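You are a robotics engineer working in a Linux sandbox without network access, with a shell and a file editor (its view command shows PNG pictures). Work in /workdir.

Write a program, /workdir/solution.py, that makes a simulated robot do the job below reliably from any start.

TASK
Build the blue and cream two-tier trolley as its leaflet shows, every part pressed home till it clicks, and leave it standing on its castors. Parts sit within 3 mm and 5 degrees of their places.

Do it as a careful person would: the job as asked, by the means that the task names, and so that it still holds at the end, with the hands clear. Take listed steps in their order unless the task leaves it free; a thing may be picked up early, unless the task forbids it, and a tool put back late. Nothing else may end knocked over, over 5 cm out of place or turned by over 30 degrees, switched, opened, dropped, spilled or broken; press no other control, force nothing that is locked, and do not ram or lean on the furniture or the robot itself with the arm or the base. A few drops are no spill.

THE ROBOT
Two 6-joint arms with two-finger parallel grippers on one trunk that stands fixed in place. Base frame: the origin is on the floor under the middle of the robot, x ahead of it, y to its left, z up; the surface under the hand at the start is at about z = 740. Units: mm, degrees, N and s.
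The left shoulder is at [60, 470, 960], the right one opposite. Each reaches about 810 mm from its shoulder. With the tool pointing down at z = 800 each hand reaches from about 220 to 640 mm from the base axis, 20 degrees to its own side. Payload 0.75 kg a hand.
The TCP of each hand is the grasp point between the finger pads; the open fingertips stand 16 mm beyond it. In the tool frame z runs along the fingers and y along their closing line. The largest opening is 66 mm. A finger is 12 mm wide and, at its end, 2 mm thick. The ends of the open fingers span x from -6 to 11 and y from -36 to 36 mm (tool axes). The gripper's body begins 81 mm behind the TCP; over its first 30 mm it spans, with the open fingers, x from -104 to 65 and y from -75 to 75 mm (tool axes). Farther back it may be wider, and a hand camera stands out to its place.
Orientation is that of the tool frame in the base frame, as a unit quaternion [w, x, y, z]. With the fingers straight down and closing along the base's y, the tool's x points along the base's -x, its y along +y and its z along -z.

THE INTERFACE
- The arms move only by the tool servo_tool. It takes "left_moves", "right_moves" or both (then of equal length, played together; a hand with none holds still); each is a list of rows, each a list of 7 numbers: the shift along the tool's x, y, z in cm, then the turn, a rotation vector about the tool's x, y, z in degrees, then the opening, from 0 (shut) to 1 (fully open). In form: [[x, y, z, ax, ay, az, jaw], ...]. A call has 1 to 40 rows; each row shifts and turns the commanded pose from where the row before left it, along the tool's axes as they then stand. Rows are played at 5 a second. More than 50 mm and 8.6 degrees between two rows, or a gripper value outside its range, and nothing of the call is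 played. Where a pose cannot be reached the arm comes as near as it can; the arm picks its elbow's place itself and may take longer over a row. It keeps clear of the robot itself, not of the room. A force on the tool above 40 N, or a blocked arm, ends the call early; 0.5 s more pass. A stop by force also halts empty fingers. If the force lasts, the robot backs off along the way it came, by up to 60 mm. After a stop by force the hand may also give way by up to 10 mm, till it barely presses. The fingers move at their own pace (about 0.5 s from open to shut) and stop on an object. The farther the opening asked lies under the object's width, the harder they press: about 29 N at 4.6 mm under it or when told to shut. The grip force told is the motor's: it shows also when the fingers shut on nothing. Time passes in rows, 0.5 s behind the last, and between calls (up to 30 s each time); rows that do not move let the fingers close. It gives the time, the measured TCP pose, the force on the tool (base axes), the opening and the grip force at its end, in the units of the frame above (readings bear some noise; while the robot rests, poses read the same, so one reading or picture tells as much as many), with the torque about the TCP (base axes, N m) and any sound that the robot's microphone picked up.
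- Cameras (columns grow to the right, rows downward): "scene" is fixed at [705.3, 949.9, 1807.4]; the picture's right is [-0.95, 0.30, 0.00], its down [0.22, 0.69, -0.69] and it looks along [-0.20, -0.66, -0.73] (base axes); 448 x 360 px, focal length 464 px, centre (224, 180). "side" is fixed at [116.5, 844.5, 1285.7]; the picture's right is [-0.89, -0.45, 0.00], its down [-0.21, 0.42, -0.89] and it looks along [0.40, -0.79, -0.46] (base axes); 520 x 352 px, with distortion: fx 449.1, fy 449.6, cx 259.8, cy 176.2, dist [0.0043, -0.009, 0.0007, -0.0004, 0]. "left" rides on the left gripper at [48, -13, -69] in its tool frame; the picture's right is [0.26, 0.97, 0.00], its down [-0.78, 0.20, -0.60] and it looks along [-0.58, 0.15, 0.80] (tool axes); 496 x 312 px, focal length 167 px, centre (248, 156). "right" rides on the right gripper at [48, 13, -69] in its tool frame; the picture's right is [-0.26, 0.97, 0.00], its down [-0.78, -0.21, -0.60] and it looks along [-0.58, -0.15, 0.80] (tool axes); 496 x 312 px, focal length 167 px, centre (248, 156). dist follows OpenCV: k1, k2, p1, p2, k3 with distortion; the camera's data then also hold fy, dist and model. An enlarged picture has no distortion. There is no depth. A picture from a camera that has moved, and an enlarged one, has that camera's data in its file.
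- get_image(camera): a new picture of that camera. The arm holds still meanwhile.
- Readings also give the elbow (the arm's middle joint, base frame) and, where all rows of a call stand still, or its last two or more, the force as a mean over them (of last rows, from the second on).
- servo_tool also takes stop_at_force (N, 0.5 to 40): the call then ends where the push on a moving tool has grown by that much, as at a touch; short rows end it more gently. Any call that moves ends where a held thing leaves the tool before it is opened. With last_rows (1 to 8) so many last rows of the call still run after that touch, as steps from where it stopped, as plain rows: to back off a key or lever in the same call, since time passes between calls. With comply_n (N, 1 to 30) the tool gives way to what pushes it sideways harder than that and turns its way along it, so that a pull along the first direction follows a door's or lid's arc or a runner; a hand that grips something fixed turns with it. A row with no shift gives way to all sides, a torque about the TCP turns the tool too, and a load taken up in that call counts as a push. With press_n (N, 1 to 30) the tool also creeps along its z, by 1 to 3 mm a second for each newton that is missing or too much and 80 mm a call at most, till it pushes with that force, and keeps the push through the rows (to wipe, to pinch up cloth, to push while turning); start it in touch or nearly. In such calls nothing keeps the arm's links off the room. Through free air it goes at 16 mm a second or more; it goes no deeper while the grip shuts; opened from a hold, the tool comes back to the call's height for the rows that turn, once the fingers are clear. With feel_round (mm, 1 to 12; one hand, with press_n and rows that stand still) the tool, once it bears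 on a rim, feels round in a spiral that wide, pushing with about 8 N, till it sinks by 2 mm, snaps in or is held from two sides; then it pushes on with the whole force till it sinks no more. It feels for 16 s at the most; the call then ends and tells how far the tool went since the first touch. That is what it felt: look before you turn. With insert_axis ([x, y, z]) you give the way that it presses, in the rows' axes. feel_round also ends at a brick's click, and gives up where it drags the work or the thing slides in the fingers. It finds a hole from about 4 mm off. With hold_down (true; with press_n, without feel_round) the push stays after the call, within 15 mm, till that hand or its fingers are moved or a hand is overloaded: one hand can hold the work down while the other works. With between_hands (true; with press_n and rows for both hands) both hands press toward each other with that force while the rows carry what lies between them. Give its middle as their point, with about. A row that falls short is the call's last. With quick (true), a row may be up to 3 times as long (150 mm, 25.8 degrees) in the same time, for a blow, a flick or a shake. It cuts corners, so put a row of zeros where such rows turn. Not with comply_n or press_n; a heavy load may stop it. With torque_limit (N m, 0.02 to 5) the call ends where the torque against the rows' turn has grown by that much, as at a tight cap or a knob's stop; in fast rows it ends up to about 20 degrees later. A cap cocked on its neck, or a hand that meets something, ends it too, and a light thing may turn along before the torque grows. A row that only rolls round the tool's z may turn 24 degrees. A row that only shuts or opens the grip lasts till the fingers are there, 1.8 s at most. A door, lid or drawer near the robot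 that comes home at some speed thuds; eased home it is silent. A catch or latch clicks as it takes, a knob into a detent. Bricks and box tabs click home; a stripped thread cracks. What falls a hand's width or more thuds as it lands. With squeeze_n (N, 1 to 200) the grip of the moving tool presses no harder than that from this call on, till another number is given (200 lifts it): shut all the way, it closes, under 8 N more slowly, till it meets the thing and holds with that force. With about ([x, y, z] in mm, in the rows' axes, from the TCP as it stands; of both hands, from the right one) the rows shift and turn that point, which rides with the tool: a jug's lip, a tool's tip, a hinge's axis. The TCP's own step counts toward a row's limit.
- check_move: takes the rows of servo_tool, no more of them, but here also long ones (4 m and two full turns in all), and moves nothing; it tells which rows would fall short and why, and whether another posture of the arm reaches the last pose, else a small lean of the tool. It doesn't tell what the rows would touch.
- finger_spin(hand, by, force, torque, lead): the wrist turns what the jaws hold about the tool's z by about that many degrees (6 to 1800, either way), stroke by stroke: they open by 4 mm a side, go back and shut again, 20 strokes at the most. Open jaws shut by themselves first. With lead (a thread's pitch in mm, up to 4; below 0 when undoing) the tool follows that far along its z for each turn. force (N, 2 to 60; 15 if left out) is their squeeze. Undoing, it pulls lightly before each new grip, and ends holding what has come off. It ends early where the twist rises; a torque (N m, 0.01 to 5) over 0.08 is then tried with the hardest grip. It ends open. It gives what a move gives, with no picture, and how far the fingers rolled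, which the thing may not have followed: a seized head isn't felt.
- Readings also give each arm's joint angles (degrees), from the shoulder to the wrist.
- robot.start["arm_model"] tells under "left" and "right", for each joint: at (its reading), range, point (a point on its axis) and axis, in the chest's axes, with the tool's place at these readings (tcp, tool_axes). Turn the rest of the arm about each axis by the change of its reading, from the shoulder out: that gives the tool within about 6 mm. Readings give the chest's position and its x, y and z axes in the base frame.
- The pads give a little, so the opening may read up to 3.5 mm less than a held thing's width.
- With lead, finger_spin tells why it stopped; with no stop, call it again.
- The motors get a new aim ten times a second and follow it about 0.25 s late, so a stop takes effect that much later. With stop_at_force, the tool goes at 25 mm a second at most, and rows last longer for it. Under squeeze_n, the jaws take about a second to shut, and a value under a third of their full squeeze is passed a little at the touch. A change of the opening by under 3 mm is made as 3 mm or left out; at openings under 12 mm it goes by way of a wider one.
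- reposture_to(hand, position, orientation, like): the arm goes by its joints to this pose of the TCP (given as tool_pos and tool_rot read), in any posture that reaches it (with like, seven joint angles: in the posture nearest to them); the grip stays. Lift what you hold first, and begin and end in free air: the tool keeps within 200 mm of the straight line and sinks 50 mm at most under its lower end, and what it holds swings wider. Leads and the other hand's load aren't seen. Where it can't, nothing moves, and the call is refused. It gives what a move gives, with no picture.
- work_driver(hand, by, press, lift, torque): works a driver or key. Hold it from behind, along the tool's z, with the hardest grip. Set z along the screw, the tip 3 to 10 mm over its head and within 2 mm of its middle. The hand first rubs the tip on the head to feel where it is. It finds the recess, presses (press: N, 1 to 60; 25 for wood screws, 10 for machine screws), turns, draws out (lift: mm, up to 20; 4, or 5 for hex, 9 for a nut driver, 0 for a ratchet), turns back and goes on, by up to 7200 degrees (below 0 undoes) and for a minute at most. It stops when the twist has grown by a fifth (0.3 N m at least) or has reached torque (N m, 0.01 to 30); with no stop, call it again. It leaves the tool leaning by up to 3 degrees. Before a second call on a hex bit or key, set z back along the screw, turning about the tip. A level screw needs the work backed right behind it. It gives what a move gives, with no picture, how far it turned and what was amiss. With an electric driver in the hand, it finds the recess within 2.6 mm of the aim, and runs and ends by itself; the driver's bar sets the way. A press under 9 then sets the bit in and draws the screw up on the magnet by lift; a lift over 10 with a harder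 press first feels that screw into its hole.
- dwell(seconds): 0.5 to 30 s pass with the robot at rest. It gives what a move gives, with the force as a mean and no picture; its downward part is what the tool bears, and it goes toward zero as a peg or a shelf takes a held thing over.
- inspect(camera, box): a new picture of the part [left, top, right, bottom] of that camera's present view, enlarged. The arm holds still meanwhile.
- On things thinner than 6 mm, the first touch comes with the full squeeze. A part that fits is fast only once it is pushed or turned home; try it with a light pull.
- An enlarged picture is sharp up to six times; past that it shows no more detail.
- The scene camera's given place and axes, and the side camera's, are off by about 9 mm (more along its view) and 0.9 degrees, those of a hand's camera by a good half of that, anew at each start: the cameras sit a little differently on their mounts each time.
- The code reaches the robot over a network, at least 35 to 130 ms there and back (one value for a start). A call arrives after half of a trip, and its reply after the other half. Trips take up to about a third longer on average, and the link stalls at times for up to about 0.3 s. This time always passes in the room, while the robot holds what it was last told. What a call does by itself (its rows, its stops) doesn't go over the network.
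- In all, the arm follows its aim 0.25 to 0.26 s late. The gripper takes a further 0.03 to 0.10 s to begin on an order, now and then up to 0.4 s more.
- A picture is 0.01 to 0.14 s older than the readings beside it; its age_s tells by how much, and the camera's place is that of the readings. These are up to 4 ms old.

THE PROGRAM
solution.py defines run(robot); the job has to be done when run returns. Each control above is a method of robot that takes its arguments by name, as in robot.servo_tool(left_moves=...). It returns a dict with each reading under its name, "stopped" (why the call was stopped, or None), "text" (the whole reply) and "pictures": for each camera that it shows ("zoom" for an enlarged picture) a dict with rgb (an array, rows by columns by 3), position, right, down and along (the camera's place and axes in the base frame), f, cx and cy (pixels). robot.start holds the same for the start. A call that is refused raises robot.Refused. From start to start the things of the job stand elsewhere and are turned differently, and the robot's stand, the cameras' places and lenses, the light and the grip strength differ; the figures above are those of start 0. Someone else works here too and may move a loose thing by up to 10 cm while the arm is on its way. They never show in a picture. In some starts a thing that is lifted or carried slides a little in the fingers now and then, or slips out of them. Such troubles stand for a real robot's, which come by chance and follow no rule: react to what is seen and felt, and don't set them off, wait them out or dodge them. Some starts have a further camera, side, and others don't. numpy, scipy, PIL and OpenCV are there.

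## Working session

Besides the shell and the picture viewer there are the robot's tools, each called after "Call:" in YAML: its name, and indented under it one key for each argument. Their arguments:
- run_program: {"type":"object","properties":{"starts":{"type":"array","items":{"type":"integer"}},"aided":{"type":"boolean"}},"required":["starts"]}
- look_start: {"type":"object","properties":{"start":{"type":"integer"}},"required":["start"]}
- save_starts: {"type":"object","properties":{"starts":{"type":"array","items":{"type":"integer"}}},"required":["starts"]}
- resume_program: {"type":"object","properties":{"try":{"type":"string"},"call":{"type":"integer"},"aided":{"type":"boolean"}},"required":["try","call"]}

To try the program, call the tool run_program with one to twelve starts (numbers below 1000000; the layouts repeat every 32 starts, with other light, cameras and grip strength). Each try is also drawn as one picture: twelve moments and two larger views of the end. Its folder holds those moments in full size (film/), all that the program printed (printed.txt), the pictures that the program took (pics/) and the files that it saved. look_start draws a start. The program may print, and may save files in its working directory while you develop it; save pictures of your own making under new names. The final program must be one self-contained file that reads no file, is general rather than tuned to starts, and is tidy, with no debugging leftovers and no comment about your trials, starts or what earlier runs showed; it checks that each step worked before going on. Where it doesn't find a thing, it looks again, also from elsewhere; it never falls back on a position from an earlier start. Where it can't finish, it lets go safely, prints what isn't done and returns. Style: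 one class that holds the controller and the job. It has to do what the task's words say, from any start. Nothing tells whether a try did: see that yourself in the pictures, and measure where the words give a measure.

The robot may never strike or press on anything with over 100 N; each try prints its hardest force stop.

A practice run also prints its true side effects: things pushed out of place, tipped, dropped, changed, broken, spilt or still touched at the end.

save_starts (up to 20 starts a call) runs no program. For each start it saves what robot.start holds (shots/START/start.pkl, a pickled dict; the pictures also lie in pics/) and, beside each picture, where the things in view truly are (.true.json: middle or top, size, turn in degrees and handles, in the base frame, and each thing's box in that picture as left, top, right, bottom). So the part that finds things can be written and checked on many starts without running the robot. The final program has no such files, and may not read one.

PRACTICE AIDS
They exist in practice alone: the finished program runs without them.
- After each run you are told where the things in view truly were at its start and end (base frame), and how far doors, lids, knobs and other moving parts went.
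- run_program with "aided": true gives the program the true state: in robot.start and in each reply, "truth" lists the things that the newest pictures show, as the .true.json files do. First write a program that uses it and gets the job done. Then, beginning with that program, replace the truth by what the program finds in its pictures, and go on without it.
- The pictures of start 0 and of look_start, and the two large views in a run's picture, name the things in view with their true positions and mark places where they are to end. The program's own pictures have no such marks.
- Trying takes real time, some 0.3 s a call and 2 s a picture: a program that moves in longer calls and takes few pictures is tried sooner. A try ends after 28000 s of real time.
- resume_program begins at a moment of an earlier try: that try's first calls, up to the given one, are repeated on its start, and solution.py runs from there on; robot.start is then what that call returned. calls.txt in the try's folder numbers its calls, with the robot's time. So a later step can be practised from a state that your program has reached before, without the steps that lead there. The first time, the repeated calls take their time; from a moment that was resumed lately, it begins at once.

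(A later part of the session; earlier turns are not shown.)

```bash
cd /workdir; ls; wc -l src/*.py; cat mk.sh; cat solution.py
```

```text
__pycache__
core.py
core3.py
dev.py
devb.py
final.py
main.py
main_053.py
mk.sh
mont.py
pics
py
rep.sh
runs
shots
show.py
sil.py
sims.sh
solution.py
src
src_052
src_053
start0
tmp
truth.py
vis0.py
   239 src/10_math.py
   125 src/20_pattern.py
   384 src/30_parts.py
   359 src/50_control.py
   428 src/60_survey.py
   764 src/70_handle.py
     3 src/90_run.py
  2302 total
#!/bin/bash
cd /workdir && cat src/[0-9]*.py > main.py && python3 -c "import main"
import sys; sys.path[:0]=['/workdir','/workdir/tmp']
from hookexp import *
def run(robot): go(robot,Exp.build,Exp)
```

```bash
cd /workdir; cat src/10_math.py src/20_pattern.py
```

```text
"""Builds the two-tier trolley: castors, turn over, tubes, upper tray, end caps.

Lengths are in mm, angles in degrees and forces in N; a pose is a 4 x 4 matrix.
The arms calibrate themselves on the pinwheel pattern of the blue tray, and all
places are measured in the frame that results, with the table top at TABLE.
"""
from itertools import product
from types import SimpleNamespace as Record

import cv2
import numpy as np
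from scipy.spatial import cKDTree
from scipy.spatial.transform import Rotation

X, Y, Z = np.eye(3)
HANDS = ("left", "right")
SIDE = {"left": 1, "right": -1}
OTHER = {"left": "right", "right": "left"}
TABLE = 740.0


# ---------------------------------------------------------------- geometry

def rot(vector):
    return Rotation.from_rotvec(np.asarray(vector, float), degrees=True).as_matrix()


def rotvec(R):
    return Rotation.from_matrix(R).as_rotvec(degrees=True)


def about(axis, angle):
    """Rotation matrices about coordinate axis 0, 1 or 2."""
    angle = np.radians(angle)
    R = np.zeros(np.shape(angle) + (3, 3))
    i, j = (axis + 1) % 3, (axis + 2) % 3
    R[..., axis, axis] = 1
    R[..., i, i] = R[..., j, j] = np.cos(angle)
    R[..., j, i] = np.sin(angle)
    R[..., i, j] = -np.sin(angle)
    return R


def norm(v):
    return np.linalg.norm(v, axis=-1)


def unit(v):
    return np.asarray(v, float) / norm(v)[..., None]


def heading(v):
    return np.degrees(np.arctan2(v[..., 1], v[..., 0]))


def frame(R=np.eye(3), p=(0, 0, 0)):
    R, p = np.asarray(R, float), np.asarray(p, float)
    T = np.zeros(np.broadcast_shapes(R.shape[:-2], p.shape[:-1]) + (4, 4))
    T[..., :3, :3], T[..., :3, 3], T[..., 3, 3] = R, p, 1
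    return T


def shift(p):
    return frame(p=p)


def turn(axis, angle):
    return frame(about(axis, angle))


def twist(x):
    return frame(rot(x[:3]), x[3:6])


def inv(T):
    R = np.swapaxes(T[..., :3, :3], -1, -2)
    return frame(R, -(R @ T[..., :3, 3:])[..., 0])


def place(T, points):
    """Points given in the axes of T (one pose or many), in the outer axes."""
    points = np.asarray(points, float)
    origin = T[..., None, :3, 3] if points.ndim > 1 else T[..., :3, 3]
    return points @ np.swapaxes(T[..., :3, :3], -1, -2) + origin


def between(A, B, n):
    """n poses on the straight way from A (left out) to B."""
    s = np.arange(1, n + 1)[:, None] / n
    R = rot(s * rotvec(B[:3, :3] @ A[:3, :3].T)) @ A[:3, :3]
    return frame(R, A[:3, 3] + s * (B[:3, 3] - A[:3, 3]))


def squared(R):
    u, _, vt = np.linalg.svd(R)
    return u @ vt


def flat(xy, z=0.0):
    return np.c_[xy, np.full(len(xy), z)]


def grid(*values):
    """The columns of all combinations of the values."""
    return np.array(list(product(*values)), float).T


def box(T, size):
    return Record(T=T, half=np.array(size, float) / 2)


def box_distance(solid, points):
    d = np.abs((points - solid.T[:3, 3]) @ solid.T[:3, :3]) - solid.half
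    return norm(np.maximum(d, 0)) + np.minimum(d.max(-1), 0)


def fit(residual, x, weights, scales, step=0.02):
    """Robust Gauss-Newton fit with a prior that pulls x to zero."""
    x, weights = np.array(x, float), np.asarray(weights, float)
    for scale in scales:
        r = residual(x)
        J = np.array([residual(x + d) - r for d in step * np.eye(len(x))]) / step
        Jw = J / (1 + (r / scale) ** 2) ** 2
        x -= np.linalg.solve(Jw @ J.T + np.diag(weights ** 2 + 1e-3), Jw @ r + weights ** 2 * x)
    return x


# ---------------------------------------------------------------- the arms

UPPER_ARM, FOREARM, HAND = np.array([59.55, 0, 300]), 300.0, 199.75
JOINT_RANGE = np.array([[-172, 172], [-100, 67], [28, 172], [-168, 168], [-100, 121], [-168, 168]])
JOINT_SIGN = {"left": np.array([-1, 1, 1, -1, 1, -1]), "right": np.ones(6)}
SAG = np.array([0, 0.158, 0.17, 1.3, 1.1, 0])            # degrees per N m of own weight
GIVE = np.array([1.33, 0.21, 0.23, 3.0, 1.3, 3.0])       # degrees per N m of load
FRICTION = np.array([0.22, 0.25, 0.27, 0.1, 0.07, 0.26])  # degrees by which a joint trails,
DRAG = np.array([0, 0.064, 0.055, 0, 0, 0])               # and how many more per N m
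STILL = np.array([0.015, 0.015, 0.025, 0.03, 0.02, 0.1])  # steps too small to turn a joint round for
REACH = 596.0  # of the wrist
OPENING = 66.0
NO_LOAD = np.zeros((0, 4))
PLATFORM = (410, 2000, 1690)  # what the arms stand on, as a box round the origin
IMAGE_SIZE = np.array([496, 312])


def chain(q):
    """Elbow, wrist and tool pose from the shoulder, for joint angles q."""
    base = about(2, q[..., 0])
    elbow = base @ about(1, q[..., 1]) @ UPPER_ARM
    forearm = base @ about(1, q[..., 1] + q[..., 2])
    wrist = elbow + FOREARM * forearm[..., 2]
    R = forearm @ about(2, q[..., 3]) @ about(1, q[..., 4]) @ about(2, q[..., 5])
    return elbow, wrist, frame(R, wrist + HAND * R[..., 2])


def unchain(T, flip):
    """Joint angles for tool poses T (nan out of reach); flip is the sign of the wrist's bend."""
    R = T[..., :3, :3]
    wrist = T[..., :3, 3] - HAND * R[..., 2]
    upper, far = norm(UPPER_ARM), norm(wrist)
    crank = np.degrees(np.arctan2(UPPER_ARM[0], UPPER_ARM[2]))
    with np.errstate(invalid="ignore"):
        bend = np.arccos((far ** 2 - upper ** 2 - FOREARM ** 2) / (2 * upper * FOREARM))
        rise = np.arccos((far ** 2 + upper ** 2 - FOREARM ** 2) / (2 * upper * far))
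    q1 = heading(wrist)
    q2 = np.degrees(np.arctan2(norm(wrist[..., :2]), wrist[..., 2]) - rise) - crank
    q3 = np.degrees(bend) + crank
    M = np.swapaxes(about(2, q1) @ about(1, q2 + q3), -1, -2) @ R
    q4 = heading(flip * M[..., :2, 2])
    q5 = np.degrees(np.arctan2(flip * norm(M[..., :2, 2]), M[..., 2, 2]))
    q6 = np.degrees(np.arctan2(flip * M[..., 2, 1], -flip * M[..., 2, 0]))
    return np.stack([q1, q2, q3, q4, q5, q6], -1)


def allowed(q):
    return ((q > JOINT_RANGE[:, 0]) & (q < JOINT_RANGE[:, 1])).all(-1)


def strain(q):
    """A cost for postures near full stretch, near a joint's end or with a straight wrist."""
    ends = np.minimum(q - JOINT_RANGE[:, 0], JOINT_RANGE[:, 1] - q)
    bend = np.abs(q[..., 4])
    cost = 30 * (np.clip(1 - ends / [20, 20, 36, 20, 20, 20], 0, 1) ** 2).sum(-1) + 40 * np.clip(2 - bend / 18, 0, 2) ** 2
    return np.where(allowed(q) & (bend > 13), cost + 0.08 * np.abs(q[..., 3]), np.inf)


def weight_torque(q):
    """What the arm's own weight asks of each joint, in N m."""
    elbow, wrist, T = chain(q)
    pitch = about(2, q[..., 0])[..., 1]
    bend = (about(2, q[..., 0]) @ about(1, q[..., 1] + q[..., 2]) @ about(2, q[..., 3]))[..., 1]
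    hand = 53 * T[..., :3, 2]
    forearm = hand + 1.2 * (wrist - elbow)
    moments = [0 * hand, forearm + 2.01 * elbow, forearm, hand, hand, 0 * hand]
    axes = [pitch, pitch, pitch, unit(wrist - elbow), bend, bend]
    return np.stack([9.81e-3 * (np.cross(Z, m) * a).sum(-1) for m, a in zip(moments, axes)], -1)


def jacobian(q, point):
    """How a point of the tool moves with each joint, in mm per degree."""
    p = place(chain(q + np.r_[np.zeros((1, 6)), 0.01 * np.eye(6)])[2], point)
    return (p[1:] - p[0]).T / 0.01


def torques(q, point, force):
    """What the joints must add, in N m, for a point of the tool to exert a force."""
    return np.degrees(force @ jacobian(q, point)) / 1000


def command_for(q, sense, load=0):
    """What the joints must be told so that, moving in that sense, they reach q and exert a load."""
    weight = weight_torque(q)
    return q - SAG * weight + GIVE * load + sense * (FRICTION + DRAG * np.abs(load - weight))


def camera_mount(hand):
    s = SIDE[hand]
    axes = [[0.2565 * s, 0.9665, 0], [-0.776, 0.205 * s, -0.5965], [-0.576, 0.1543 * s, 0.8025]]
    return frame(squared(np.array(axes).T), [48, -13.3 * s, -69.5])


def pointing(yaw, tilt, roll=0):
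    """Tool axes: fingers down, then tilted toward the heading yaw, then rolled about themselves."""
    return about(2, yaw) @ about(1, -np.asarray(tilt)) @ np.diag([-1.0, 1, -1]) @ about(2, roll)


def hand_spheres(hand, opening):
    """Spheres (x, y, z, radius) that cover the gripper, with a margin that grows from the tips."""
    spheres = []
    for z, side in product((15, 11, 6, 0, -8, -18, -30, -44, -60), (1, -1)):
        radius = np.interp(z, [-60, -30, 0, 15], [13, 10.5, 3.2, 1.2])
        low, high = np.interp(z, [-60, -30, 15], [-24, -18, -2.5]), np.interp(z, [-60, -30, 15], [31, 20, 9.5])
        y = side * (opening / 2 + radius + 0.05 * (16 - z))
        for x in np.linspace(low + radius, high - radius, 3):
            spheres.append([x, y, z, radius + 0.04 * (15 - z)])
    spheres += [[x, y, -96, 29] for x, y in product((-13, 13), (-54, -27, 0, 27, 54))]
    spheres += [[50, y - 13 * SIDE[hand], -82, 24] for y in (-10, 10)]
    spheres += [[-55, 0, -114, 33], [-84, 0, -118, 33], [0, 0, -135, 40], [0, 0, -170, 40]]
    return np.array(spheres)


# ---------------------------------------------------------------- the trays
# A tray's frame lies in the middle of its underside: x along it, z toward its rim.

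TRAY = np.array([298.0, 177.0, 34.0])
FLOOR = 2.5  # where the pattern seems to lie when it is seen from the open side
SOCKETS = np.array([[x, y, 0] for x, y in product((140.3, -140.3), (79.6, -79.6))])
WALLS = np.array([147.8, 87.3])
CASTOR_HEIGHT = 35.1
PITCH = np.array([33.84, 30.82])
PETALS = 9.15 * about(2, 32.5 + 90 * np.arange(4))[:, :2, 0]
CELLS = np.array(list(product(range(-8, 16), range(-8, 13), range(4))))
LATTICE = (CELLS[:, :2] - [3.5, 2]) * PITCH + PETALS[CELLS[:, 2]]
LATTICE_TREE = cKDTree(LATTICE)


def punched(i, j):
    """Whether the floor has a pinwheel in cell (i, j)."""
    return (i >= 0) & (i < 8) & (j >= 0) & (j < 5) & ~((j == 2) & ((i == 3) | (i == 4)))


def tray_box(T):
    return box(T @ shift(Z * TRAY[2] / 2), TRAY)


def project(view, points):
    p = place(inv(view.T), points)
    return view.centre + view.f * p[..., :2] / np.maximum(p[..., 2:], 1)


def onto(view, plane, pixels):
    """Where the pixels' rays meet the plane z = 0 of a frame, in that frame."""
    T = inv(plane) @ view.T
    rays = flat((pixels - view.centre) / view.f, 1) @ T[:3, :3].T
    return (T[:3, 3] - rays * (T[2, 3] / rays[:, 2:]))[:, :2]


def rectify(view, plane, extent, scale):
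    """The picture as it lies on a plane, within +-extent, and where it covers the plane."""
    u, v = np.meshgrid(*(np.arange(-e, e, 1 / scale, dtype=np.float32) for e in extent))
    T = (inv(view.T) @ plane).astype(np.float32)
    x, y, z = (T[i, 0] * u + T[i, 1] * v + T[i, 3] for i in range(3))
    u, v = (np.float32(c - 0.5) + np.float32(view.f) * a / np.maximum(z, 1) for c, a in zip(view.centre, (x, y)))
    height, width = view.rgb.shape[:2]
    seen = (z > 20) & (u > 0) & (u < width - 1) & (v > 0) & (v < height - 1)
    image = cv2.remap(view.rgb, np.clip(u, -1, width), np.clip(v, -1, height), cv2.INTER_LINEAR,
                      borderMode=cv2.BORDER_REPLICATE)
    return image.astype(np.float32), seen


def refine_plane(view, plane, points, pixels):
    K = np.array([[view.f, 0, view.centre[0]], [0, view.f, view.centre[1]], [0, 0, 1]])
    T = inv(view.T) @ plane
    r, t = cv2.solvePnPRefineLM(flat(points), np.ascontiguousarray(pixels), K, None,
                                cv2.Rodrigues(T[:3, :3])[0], T[:3, 3:].copy())
    return view.T @ frame(cv2.Rodrigues(r)[0], t.ravel())


def petal_spots(view, plane, extent=(230, 230), scale=1.5):
    """The middles of petal-sized dark spots, on the plane."""
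    image, seen = rectify(view, plane, extent, scale)
    light = cv2.GaussianBlur(image[..., 2], (0, 0), 0.7)
    ground = cv2.morphologyEx(light, cv2.MORPH_CLOSE, np.ones((int(11 * scale) | 1,) * 2))
    dark = (light < 0.78 * (ground + 1)) | ~seen
    _, _, stats, middles = cv2.connectedComponentsWithStats(dark.astype(np.uint8), connectivity=4)
    area = stats[:, 4] / scale ** 2
    return middles[(area > 22) & (area < 100) & (stats[:, 2:4].max(1) < 17 * scale)] / scale - extent


def seed_lattice(spots, tree, seed):
    """Lays the lattice on the spots round one of them: (pose in the plane, spots, lattice points)."""
    near = np.array(tree.query_ball_point(spots[seed], 42))
    offsets = (spots[near] - spots[seed]) @ [1, 1j]
    best, least = None, np.inf
    for neighbour, petal, way in product(tree.query(spots[seed], 3)[1][1:], (0, 1), (1, -1)):
        home = LATTICE[(CELLS == [3, 2, petal]).all(1)][0]
        spin = (PETALS[(petal + way) % 4] - PETALS[petal]) @ [1, 1j] / ((spots[neighbour] - spots[seed]) @ [1, 1j])
        turned = offsets * spin / abs(spin)
        miss, index = LATTICE_TREE.query(np.c_[turned.real, turned.imag] + home)
        if (miss < 5).sum() < 8:
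            continue
        affine = np.linalg.lstsq(flat(spots[near][miss < 5], 1), LATTICE[index[miss < 5]], rcond=None)[0]
        miss, index = LATTICE_TREE.query(flat(spots[near], 1) @ affine)
        cost = np.minimum(miss, 3).mean() + 8 * np.abs(np.linalg.svd(affine[:2])[1] - 1).sum()
        if cost < least and (miss < 3).sum() >= 8:
            pose = shift([*spots[seed], 0]) @ turn(2, -np.degrees(np.angle(spin))) @ shift([*-home, 0])
            best, least = (pose, near[miss < 3], index[miss < 3]), cost
    return best


def find_pattern(view, guess):
    """The pose of a tray's pattern near the plane of guess, or None."""
    spots = petal_spots(view, guess)
    if len(spots) < 20:
        return None
    pixels, tree = project(view, place(guess, flat(spots))), cKDTree(spots)
    regular = np.abs(tree.query(spots, 3)[0][:, 1:] - 13).max(1) < 2.5
    crowd = regular * np.array([len(near) for near in tree.query_ball_point(spots, 36)])
    used, cells, pose = np.zeros(len(spots), bool), None, None
    for seed in np.argsort(-crowd)[:10]:
        start = None if used[seed] or used.mean() > 0.7 else seed_lattice(spots, tree, seed)
        if start is None:
            continue
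        T = refine_plane(view, guess @ start[0], LATTICE[start[2]], pixels[start[1]])
        for radius, tolerance in ((60, 3), (90, 3), (140, 2.5), (400, 2.5), (400, 1.3)):
            miss, index = LATTICE_TREE.query(onto(view, T, pixels))
            good = (miss < tolerance) & (norm(spots - spots[seed]) < radius)
            if good.sum() < 8:
                break
            T = refine_plane(view, T, LATTICE[index[good]], pixels[good])
        if good.sum() > max(used.sum(), 19):
            used, cells, pose = good, index[good], T
    if pose is None:
        return None
    (i, j), expected = CELLS[cells, :2].T, place(inv(pose), guess[:3, 3])[:2]
    ranking = sorted(((punched(i - a, j - b).sum() - norm(PITCH * [a, b] - expected) / 25, a, b)
                      for a, b in product(range(-5, 6), range(-4, 5))), reverse=True)
    score, a, b = ranking[0]
    inside = punched(i - a, j - b)
    points, pixels = LATTICE[cells[inside]] - PITCH * [a, b], pixels[used][inside]
    pose = refine_plane(view, pose @ shift([*PITCH * [a, b], 0]), points, pixels)
    if pose[:3, 0] @ guess[:3, 0] < 0:
        pose, points = pose @ turn(2, 180), -points
    return Record(T=pose, points=points, pixels=pixels, view=view, lead=score - ranking[1][0])
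```

```bash
cd /workdir; cat src/30_parts.py
```

```text
def level(T, height):
    """The pose of a tray that lies flat at that height, either way up."""
    return frame(about(2, heading(T[:3, 0])) @ about(0, 180 * (T[2, 2] < 0)), [*T[:2, 3], height])


# ---------------------------------------------------------------- the small parts
# A part's frame lies at the end that goes into a socket, z along the part. A castor's wheel
# trails toward x and turns about y. Shapes are lists of convex pieces.

def lathe(*profile, arc=(0, 345), n=24):
    circle = about(2, np.linspace(*arc, n))[:, :2, 0]
    return np.vstack([flat(radius * circle, z) for radius, z in profile])


AXLE = np.array([8.5, 0, 36.3])
WHEEL = frame(np.c_[X, Z, -Y], AXLE)
TUBE_LENGTH, TUBE_PITCH, TUBE_HEIGHTS = 180.0, 45.0, (22.0, 6.2)
END_FOR_END = shift(Z * TUBE_LENGTH) @ turn(0, 180)
SHAPES = {
    "castor": [lathe((5.4, 0), (6.2, 1.2), (6.2, 15)), lathe((7.85, 15), (7.85, 18)), lathe((6.9, 18), (6.9, 32)),
               place(WHEEL, lathe((13, -11.9), (13.8, -11), (13.8, 11), (13, 11.9))),
               place(WHEEL, lathe((16.1, -10.5), (16.1, 10.5), arc=(-177, -10), n=12))],
    "cap": [lathe((5.4, 0), (6.2, 1.2), (6.2, 9)), lathe((9.1, 9), (9.1, 17.5), (7, 22))],
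    "tube": [lathe((6.2, 0), (6.2, TUBE_LENGTH))]}
MIDDLE = {"castor": np.array([5, 0, 28.0]), "cap": np.array([0, 0, 14.0]), "tube": Z * TUBE_LENGTH / 2}
RESTS = {  # the ways in which a part comes to lie, the usual one first
    "castor": [about(1, pitch) for pitch in (59, -91, 0, 15, 35)] + [about(0, 90), about(0, -90)],
    "cap": [about(1, 90), np.eye(3), about(1, 180)]}
BLOCKS = {"cap strip": (50, (200, 44, 14)), "castor block": (60, (236, 56, 22))}  # hole pitch, size
TRAY_BLUE = np.array([0.70, 1, 1.22])
FINGER = ((18, -4, 11, 4), (-30, -20, 21, 24), (-50, -26, 33, 31), (-75, -32, 33, 38))  # z, x range, thickness
CALIBRATION_VIEWS = (  # yaw, tilt and roll of the left tool, and the camera's distance
    (0, 0, 0, 230), (10, 25, -30, 260), (-30, 30, 40, 210), (-45, 45, 0, 300), (-50, 80, 25, 260),
    (-85, 70, -50, 250), (-80, 25, 20, 200), (-140, 10, 0, 240), (-100, -15, 0, 170), (-60, 0, 60, 280),
    (-40, 15, -70, 170), (-10, 50, 60, 220))


def part_box(kind, T):
    points = np.vstack(SHAPES[kind])
    return box(T @ shift((points.min(0) + points.max(0)) / 2), np.ptp(points, axis=0) - 2)


def corners(solid, margin=0):
    return place(solid.T, grid((1, -1), (1, -1), (1, -1)).T * (solid.half + margin))


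def paint(image, pixels, value=1):
    """Fills the convex hull of the pixels."""
    hull = cv2.convexHull(np.round((np.clip(pixels, -4000, 4000) - 0.5) * 8).astype(np.int32))
    cv2.fillConvexPoly(image, hull, value, shift=3)


def hues(rgb, blur=0.8):
    """Red over green and green over blue, as logarithms, and the brightness."""
    light = np.log(cv2.GaussianBlur(rgb.astype(np.float32), (0, 0), blur) + 4)
    return light[..., 0] - light[..., 1], light[..., 1] - light[..., 2], np.exp(light[..., 1])


def blueness(rgb):
    """From -1 on wood, paper and cream plastic to 1 on blue plastic."""
    red, green, _ = hues(rgb)
    return np.clip(-(red + green + 0.12) / 0.12, -1, 1)


def partness(rgb):
    """Like blueness, but it takes in the castors' dark grey hubs and cuts edges in their middle."""
    r, g, b = cv2.split(cv2.GaussianBlur(rgb.astype(np.float32), (0, 0), 0.9))
    share = np.interp(r, [60, 110], [0.82, 1.05]).astype(np.float32)
    return np.clip((b - share * r - 2) / (0.1 * r + 4), -1, 1)


def creamness(rgb, wood=0.115):
    """From -1 on wood and blue plastic to 1 on cream plastic."""
    red, green, light = hues(rgb)
    return np.clip(np.minimum((wood - red) / 0.06, np.maximum((green - 0.07) / 0.06, (light - 235) / 10)), -1, 1)


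def bar(length, width, yaw, reach, at=(0, 0)):
    """A square picture, reach pixels from middle to edge, of a turned rectangle."""
    u, v = np.meshgrid(*[np.arange(-reach, reach + 1)] * 2)
    p = np.stack([u, v], -1) @ about(2, yaw)[:2, :2] - at
    return np.clip(np.array([length, width]) / 2 + 0.5 - np.abs(p), 0, 1).prod(-1).astype(np.float32)


def best_turns(image, kernel, yaws):
    """The best response of a turned kernel at each pixel, and the yaw that gives it."""
    responses = np.array([cv2.filter2D(image, -1, kernel(yaw), borderType=cv2.BORDER_CONSTANT) for yaw in yaws])
    return responses.max(0), np.asarray(yaws)[responses.argmax(0)]


def edge_points(evidence, covered):
    """Points, finer than a pixel, where the evidence changes its sign."""
    contours, _ = cv2.findContours((evidence > 0).astype(np.uint8), cv2.RETR_LIST, cv2.CHAIN_APPROX_NONE)
    u, v = np.vstack([c[::3, 0] for c in contours if len(c) > 60] + [np.zeros((0, 2), int)]).T
    blocked = cv2.dilate(np.pad(covered[1:-1, 1:-1], 1, constant_values=True).astype(np.uint8), np.ones((7, 7)))
    u, v = u[blocked[v, u] == 0], v[blocked[v, u] == 0]
    slope = np.c_[cv2.Sobel(evidence, -1, 1, 0)[v, u], cv2.Sobel(evidence, -1, 0, 1)[v, u]] / 8
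    steep = norm(slope)[:, None] + 1e-6
    return np.c_[u, v] + 0.5 - slope / steep * np.clip(evidence[v, u, None] / steep, 0, 1)


def outline_distance(view, T, shape, pixels):
    """How far the pixels lie outside the outline of a shape, in mm at the shape."""
    distances = []
    for piece in shape:
        hull = cv2.convexHull(project(view, place(T, piece)).astype(np.float32))[:, 0].astype(float)
        edges = np.roll(hull, -1, 0) - hull
        long = norm(edges) > 0.05
        normals = unit(edges[long]) @ [[0, -1], [1, 0]]
        distances.append((pixels @ normals.T - (hull[long] * normals).sum(1)).max(1))
    return np.min(distances, 0) * place(inv(view.T), place(T, shape[-1].mean(0)))[2] / view.f


def fit_outline(views, T, kind, prior, reach=(3, 2, 1.2, 0.8)):
    """Moves a part, from T, until its outline lies on the edges in the views.

    The prior weighs turns about and shifts along the part's own axes.
    """
    def pose(x):
        return T @ shift(MIDDLE[kind]) @ twist(x) @ shift(-MIDDLE[kind])

    x = np.zeros(6)
    for limit in reach:
        near = [v.edges[np.abs(outline_distance(v, pose(x), SHAPES[kind], v.edges)) < 1.5 * limit] for v in views]
        x = fit(lambda x: np.concatenate([outline_distance(v, pose(x), SHAPES[kind], p) for v, p in zip(views, near)]),
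                x, prior, [limit, limit], step=0.05)
    return pose(x)


def agreement(views, T, kind):
    """The mean evidence inside the outline of a part, over the views."""
    total, area = 0.0, 1.0
    for view in views:
        inside = np.zeros(view.evidence.shape, np.uint8)
        for piece in SHAPES[kind]:
            paint(inside, project(view, place(T, piece)))
        total += view.evidence[(inside > 0) & ~view.covered].sum()
        area += ((inside > 0) & ~view.covered).sum()
    return total / area


def contour(view, T, kind):
    """Points of a part, in its own axes, that make its outline in a view, and the outline's normals there."""
    points, normals = [], []
    for piece in SHAPES[kind]:
        ends = piece[cv2.convexHull(project(view, place(T, piece)).astype(np.float32), returnPoints=False)[:, 0]]
        for a, b in zip(ends, np.roll(ends, -1, 0)):
            points += list(np.linspace(a, b, int(norm(b - a) / 2) + 1, endpoint=False))
            normal = unit(np.diff(project(view, place(T, [a, b])), axis=0)[0]) @ [[0, -1], [1, 0]]
            normals += [normal] * (len(points) - len(normals))
    pixels = project(view, place(T, points))
    u, v = np.clip(pixels, 0, np.array(view.covered.shape[::-1]) - 1).astype(int).T
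    seen = (outline_distance(view, T, SHAPES[kind], pixels) > -0.2) & ~view.covered[v, u] & (norm(pixels - np.c_[u, v]) < 2)
    return np.array(points)[seen], np.array(normals)[seen]


def support(views, T, kind):
    """The share of a part's outline that runs along edges in the views."""
    near = [False]
    for view in views:
        pixels = project(view, place(T, contour(view, T, kind)[0]))
        near += list(cKDTree(view.edges).query(pixels)[0] * norm(T[:3, 3] - view.T[:3, 3]) / view.f < 1.5)
    return np.mean(near)


def contrast(view, T, kind, poses, blur):
    """For each of the poses, which lie near T: how sharply the picture changes across the part's outline."""
    points, normals = contour(view, T, kind)
    if len(points) == 0:
        return np.zeros((len(poses), 1))
    sigma = blur * view.f / norm(T[:3, 3] - view.T[:3, 3])
    image = cv2.GaussianBlur(np.log(view.rgb + 10, dtype=np.float32), (0, 0), sigma) * np.float32(sigma / 8)
    pixels = (project(view, place(poses, points)) - 0.5).astype(np.float32)
    dx, dy = (cv2.remap(cv2.Sobel(image, -1, *way), pixels, None, cv2.INTER_LINEAR) for way in ((1, 0), (0, 1)))
    across, along = (norm(dx * n[:, :1] + dy * n[:, 1:]) for n in (normals, normals @ [[0, -1], [1, 0]]))
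    return np.maximum(across - 1.5 * along, 0) / (across + 0.04)


def track(views, T, kind, plane):
    """Finds a part that may have slid or pivoted from T in the x-z plane of a frame of its own; with a score."""
    for blur, step, counts in ((0.7, 1, (11, 0, 11, 4)), (0.4, 0.5, (3, 3, 3, 2)), (0.25, 0.2, (2, 2, 2, 2))):
        x, y, z, pivot = step * grid(*(range(-n, n + 1) for n in counts))
        poses = T @ plane @ frame(about(1, 3 * pivot), np.c_[x, y, z]) @ inv(plane)
        score = np.hstack([contrast(view, T, kind, poses, blur) for view in views]).mean(1)
        best = np.argmax(score - (x ** 2 + z ** 2 + 4 * pivot ** 2 + 20 * y ** 2) / 4000)
        T = poses[best]
    return T, score[best]


def swivel(views, seat):
    """The angle by which a fitted castor is turned from the pose seat."""
    angles, play = np.arange(-180, 180, 10), shift(grid(*[(-1, 0, 1)] * 3).T)
    scores = [np.hstack([contrast(view, T, "castor", play @ T, 0.7) for view in views]).mean(1).max()
              for T in seat @ turn(2, angles)]
    return angles[np.argmax(scores + 0.03 * (np.abs(angles) < 25))]


def find_rod(points, worth, random):
    """The pose of a tube along the line that gathers most worth among the points; or None."""
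    def gathered(middle, axis):
        along = (points - middle) @ axis
        return (norm(points - middle) ** 2 - along ** 2 < 8 ** 2) & (np.abs(along) < 0.6 * TUBE_LENGTH)

    pairs = points[random.integers(len(points), size=(3000, 2))] if len(points) > 100 else []
    lines = [((a + b) / 2, unit(b - a)) for a, b in pairs if 90 < norm(b - a) < TUBE_LENGTH][:200]
    if not lines:
        return None
    middle, axis = max(lines, key=lambda line: worth[gathered(*line)].sum())
    for _ in range(4):
        near = gathered(middle, axis)
        middle = np.average(points[near], 0, worth[near])
        axis = np.linalg.eigh(np.cov(points[near].T, aweights=worth[near]))[1][:, 2]
        along = (points[near] - middle) @ axis
        middle = middle + axis * np.percentile(along, [2, 98]).mean()
    if len(np.unique(along // 5)) * 5 < 0.55 * TUBE_LENGTH:
        return None
    for height in TABLE + np.array(TUBE_HEIGHTS):
        if abs(middle[2] - height) < 4 and abs(axis[2]) < 0.07:
            middle[2], axis[2] = height, 0
    return upright(np.cross(Z, axis), middle) @ turn(1, np.degrees(np.arccos(axis[2]))) @ shift(-MIDDLE["tube"])


def match_part(views, kind, point):
    """The pose in which a part best explains the evidence near a point of the table, and how well; or None."""
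    plane, reach, play = shift([*point[:2], TABLE + 12]), 48, 24
    maps = []
    for view in views:
        evidence = Record(**{**vars(view), "rgb": np.where(view.covered, 0, view.evidence).astype(np.float32)})
        image, seen = rectify(evidence, plane, (reach + play, reach + play), 1)
        maps.append(image * seen)

    def match(R):
        T, score = frame(R) @ shift(-MIDDLE[kind]), 0
        T = shift([*point[:2], TABLE - place(T, np.vstack(SHAPES[kind]))[:, 2].min()]) @ T
        for view, image in zip(views, maps):
            shadow, eye = np.zeros((2 * reach, 2 * reach), np.float32), view.T[:3, 3] - plane[:3, 3]
            for piece in SHAPES[kind]:
                rays = place(T, piece) - view.T[:3, 3]
                paint(shadow, (eye - rays * eye[2] / rays[:, 2:])[:, :2] + reach + 0.5)
            score = score + cv2.matchTemplate(image, shadow, cv2.TM_CCORR) / len(views)
        _, top, _, at = cv2.minMaxLoc(score)
        return top, shift([at[0] - play, at[1] - play, 0]) @ T

    matches = [(*max(map(match, about(2, np.arange(0, 360, 10)) @ rest), key=lambda found: found[0]), 0.1 * (i > 0))
               for i, rest in enumerate(RESTS[kind])]
    matches.sort(key=lambda found: -found[0])
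    fits = []
    for area, resting, rarity in matches[:3]:
        if area > max(100, 0.75 * matches[0][0]):
            T = fit_outline(views, resting, kind, [0.03] * 3 + [0.1] * 3)
            inside, outline = agreement(views, T, kind), support(views, T, kind)
            merit = outline + (inside + area / matches[0][0]) / 2 - rarity - abs(slope(T) - slope(resting)) / 200
            fits.append(Record(kind=kind, T=T, point=place(T, MIDDLE[kind]), area=area, merit=merit,
                               sure=inside > 0.5 and outline > 0.6))
    return max(fits, key=lambda found: found.merit, default=None)


# ---------------------------------------------------------------- ways to hold things

PAD = np.array([3.5, 0, 16])  # the middle of the fingertips' edge, in the tool's axes
HOLDS = {  # the opening for each hold, and the widths that it may read
    "wheel": (36, 19.5, 25), "stem": (24, 9, 16), "hood": (50, 26, 34), "cap": (27, 14.5, 19.5), "tube": (26, 9, 14),
    "wall": (24, 0.7, 5), "lump": (33, 9, 28), "fitted castor": (50, 19.5, 25)}
KINDS = {"wheel": "castor", "stem": "castor", "hood": "castor", "cap": "cap", "lump": "cap", "tube": "tube"}
LOADS = {  # spheres (x, y, z, radius) that cover what a hand carries
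    "wheel": [[0, 0, 0, 39]], "castor": [[5, 0, 28, 28]], "cap": [[0, 0, 12, 14]],
    "tube": [[0, 0, z, 11] for z in range(6, 180, 14)],
    "wall": grid(np.linspace(-136, 136, 9), np.linspace(-75, 75, 5), [17], [27]).T}
LYING = {"castor": (25, -31, -15), "cap": (22, 25, 0), "tube": (95, 10, -35)}  # half length; a grip's pitch and place
SEAT = {"castor": 15, "cap": 9, "tube": 16}
FIRM_HOOK = np.array([  # a peg's way into a socket: ahead, up, its lean, and the force
    [-4, 9, 16, 0], [-4, 4, 16, 0], [-4, 1, 16, 1], [-4, -0.5, 16, 3], [-1, -1, 16, 4], [2, -1.5, 16, 4],
    [5, -2, 16, 4], [7, -2, 16, 4], [7, -2.5, 12, 4], [6, -3, 8, 4], [5, -4, 4, 4], [4, -5, 0, 4], [3, -7, 0, 4]])
LIGHT_HOOK = np.array([  # the same for a trolley that rolls away
    [-3, 10, 24, 0], [-3, 6, 24, 0], [-3, 3, 24, 0], [-3, 0.5, 24, 0], [-2, -1, 24, 0], [0, -1.5, 24, 0],
    [2, -2, 24, 0], [3, -2, 24, 0], [3, -3, 19, 0], [3, -4, 14, 0], [2.5, -5, 9, 0], [2, -6, 4, 0], [1.5, -8, 0, 0]])
TRAY_LANDING = np.array([[1.5, -6.5, 3, 0], [1, -7, 2, 0], [0.5, -7.5, 1, 0], [0, -8, 0, 0], [0, -11, 0, 0]])
TUBE_TOP = TRAY[2] - SEAT["tube"] + TUBE_LENGTH  # above the blue tray's underside
STOREY = TUBE_TOP - 15
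FITTED = {  # the tray that takes each kind of part, and the height and size of a box round the fitted part
    "castor": ("blue", -18, [44, 44, 35]), "tube": ("blue", 105, [16, 16, 182]), "cap": ("cream", 40, [18, 18, 13])}
HOOKS = {"castor": FIRM_HOOK, "tube": LIGHT_HOOK, "cap": LIGHT_HOOK}
PUSHES = ((9, 0, 0), (16, 0, 0), (22, 0, 0), (27, 0, 0), (25, 3, 0), (25, 0, 3), (25, -3, 0), (25, 0, -3), (31, 0, 0))
YAWS = np.arange(0, 360, 15)


def upright(across, origin):
    """The frame with z up whose y lies along a level direction."""
    return frame(about(2, heading(across) - 90), origin)


def fingers(pitch, flip, tips):
    """The tool pitched about y, with the middle of its fingertips at a point."""
    return frame(about(1, pitch) @ pointing(flip, 0), tips) @ shift(-PAD)


def slope(T):
    return np.degrees(np.arcsin(np.clip(T[2, 2], -1, 1)))


def tube_grips(along, pitch, flip, depth):
    """Tool poses, in a tube's axes, that come from its x side and lean toward its upper end."""
    return shift(np.multiply.outer(along, Z)) @ turn(1, 90) @ fingers(-pitch, flip, -np.multiply.outer(depth, Z))


def grasps(hold, T):
    """Tool poses that take a lying castor or cap by a hold, their costs, and the part's pose in the tool.

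    A castor that is held by its wheel swings freely; its pose is then that of its axle, with z along the tool.
    """
    if hold == "wheel":
        pitch, flip, yaw, roll = grid(range(-50, 51, 10), (0, 180), (0, -12, 12, -24, 24), (0, -8, 8, -16, 16))
        grip = fingers(0, flip, -10 * Z)
        poses = upright(T[:3, 1], place(T, AXLE)) @ turn(2, yaw) @ turn(0, roll) @ turn(1, pitch) @ grip
        return poses, np.abs(yaw) + 1.5 * np.abs(roll) + pitch ** 2 / 80, inv(grip)
    if hold == "tube":
        end, along, pitch, flip, roll = grid((0, 1), (50, 57, 64, 75), (0, 10, 20, 30), (0, 180), (0, -15, 15))
        lying = upright(np.cross(Z, T[:3, 2]), T[:3, 3]) @ turn(1, 90 - slope(T)) @ turn(2, 180)
        depth = np.minimum(place(T, MIDDLE["tube"])[2] - TABLE - 1.5 - pitch / 10 - np.abs(roll) / 5, 9)
        grips = tube_grips(along, pitch, flip, depth)
        poses = lying @ np.array([np.eye(4), END_FOR_END])[end.astype(int)] @ turn(2, roll) @ grips
        return poses, along / 2 + np.abs(roll) - pitch + 12 * (9 - depth), inv(grips)
    if hold == "lump":
        yaw, pitch, flip, roll = grid(range(-90, 90, 10), range(-50, 51, 5), (0, 180), (0, -10, 10))
        lying = upright(np.cross(Z, T[:3, 2]), place(T, MIDDLE["cap"]))
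        poses = lying @ turn(2, yaw) @ turn(0, roll) @ fingers(pitch, flip, -np.outer(7 - np.abs(pitch) / 12 - np.abs(roll) / 4, Z))
        cost = 60 + 30 * np.abs(np.sin(np.radians(2 * yaw))) + np.abs(yaw) / 6 + np.abs(pitch) / 3 + 2 * np.abs(roll)
        return poses, cost, inv(poses) @ lying @ turn(1, 90) @ shift(-MIDDLE["cap"])
    pitch, flip, yaw, roll = grid(range(-45, 51, 5), (0, 180), (0, -6, 6), (0, -6, 6))
    lean, tilt = np.radians(pitch + slope(T)), np.radians(pitch)
    if hold == "stem":
        along = 13.5 - 6.5 / np.cos(lean) - 4.8 * np.maximum(np.tan(lean), 0)
        cost = np.where(np.abs(pitch + slope(T) + 5) < 21, (pitch + slope(T)) ** 2 / 20, np.inf)
    else:
        along, cost = 10.7 + 6 * np.cos(tilt), 0 * pitch
    points = place(T, np.outer(along, Z))
    depth = np.minimum(points[:, 2] - TABLE - 1.2 - 6 * np.abs(np.sin(tilt)) - np.abs(roll) / 4, 6)
    sideways = -depth * np.tan(tilt) * (hold == "stem")
    grip = fingers(pitch, flip, np.c_[sideways, 0 * depth, -depth])
    poses = upright(np.cross(Z, T[:3, 2]), points) @ turn(2, yaw) @ turn(0, roll) @ grip
    cost = cost + 2 * np.abs(yaw) + 2 * np.abs(roll) + np.where(depth < 1.5, np.inf, 0)
    return poses, cost, inv(grip) @ turn(1, 90 - slope(T)) @ shift(-np.outer(along, Z))


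def lowering(hold, inside):
    """Ways, in poses of a held part, that lay it down at the origin, and their costs."""
    if hold == "wheel":
        pitch = np.arange(-45, 46, 15)
        path = np.array([[-30, 0, 70], [-30, 0, 41], [-10, 0, 30], [7, 0, 20], [15, 0, 17.3]])
        return shift(path) @ turn(1, pitch)[:, None], pitch ** 2 / 80
    lying = about(1, 90) @ about(2, -heading(inside[2, :3]))
    turns = {"stem": [about(1, 59), about(1, 75)], "cap": about(1, np.array([90, 80, 100, 65, 115])), "lump": [about(1, 90)],
             "tube": [lying], "hood": [about(2, 90) @ about(0, 45), about(2, -90) @ about(0, -45)]}[hold]
    index, drop = grid(range(len(turns)), (0, 4, 8))
    T = frame(np.array(turns)[index.astype(int)]) @ shift(-MIDDLE[KINDS[hold]])
    lift = drop - place(T, np.vstack(SHAPES[KINDS[hold]]))[..., 2].min(1)
    return shift(np.add.outer(lift, [50, 15, 1.5])[..., None] * Z) @ T[:, None], 5 * index + 20 * drop


def near_socket(hand):
    """The socket of the upturned tray that lies nearest to a hand."""
    return SOCKETS[1 if hand == "left" else 3]


def wall_grips(x, y, pitch, flip):
    """Tool poses, in a tray's axes, that pinch the wall at (x, y) from the open side."""
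    return frame(about(2, np.where(np.abs(y) < WALLS[1], 90, 0)), np.stack([x, y, 0 * x], -1)) @ fingers(pitch, flip, Z * 12)


def long_wall_grips():
    """Wall grips at the middle of a tray's long side, and their costs."""
    pitch, flip = grid(range(-40, 41, 5), (0, 180))
    return wall_grips(-11 * np.tan(np.radians(pitch)), 0 * pitch + WALLS[1], pitch, flip), np.abs(pitch) / 3


HOOD_GRIPS = np.array([shift([8.3, 0, 30]) @ turn(0, lean) @ turn(2, flip) @ fingers(0, 0, -Z * 7)
                       for lean, flip in product((0, 15, -15, 30, -30), (90, -90))])


def approach(poses, back=(55, 20, 0)):
    """Ways that lead along the tool to the poses."""
    return poses[..., None, :, :] @ shift(-np.outer(back, Z))
```

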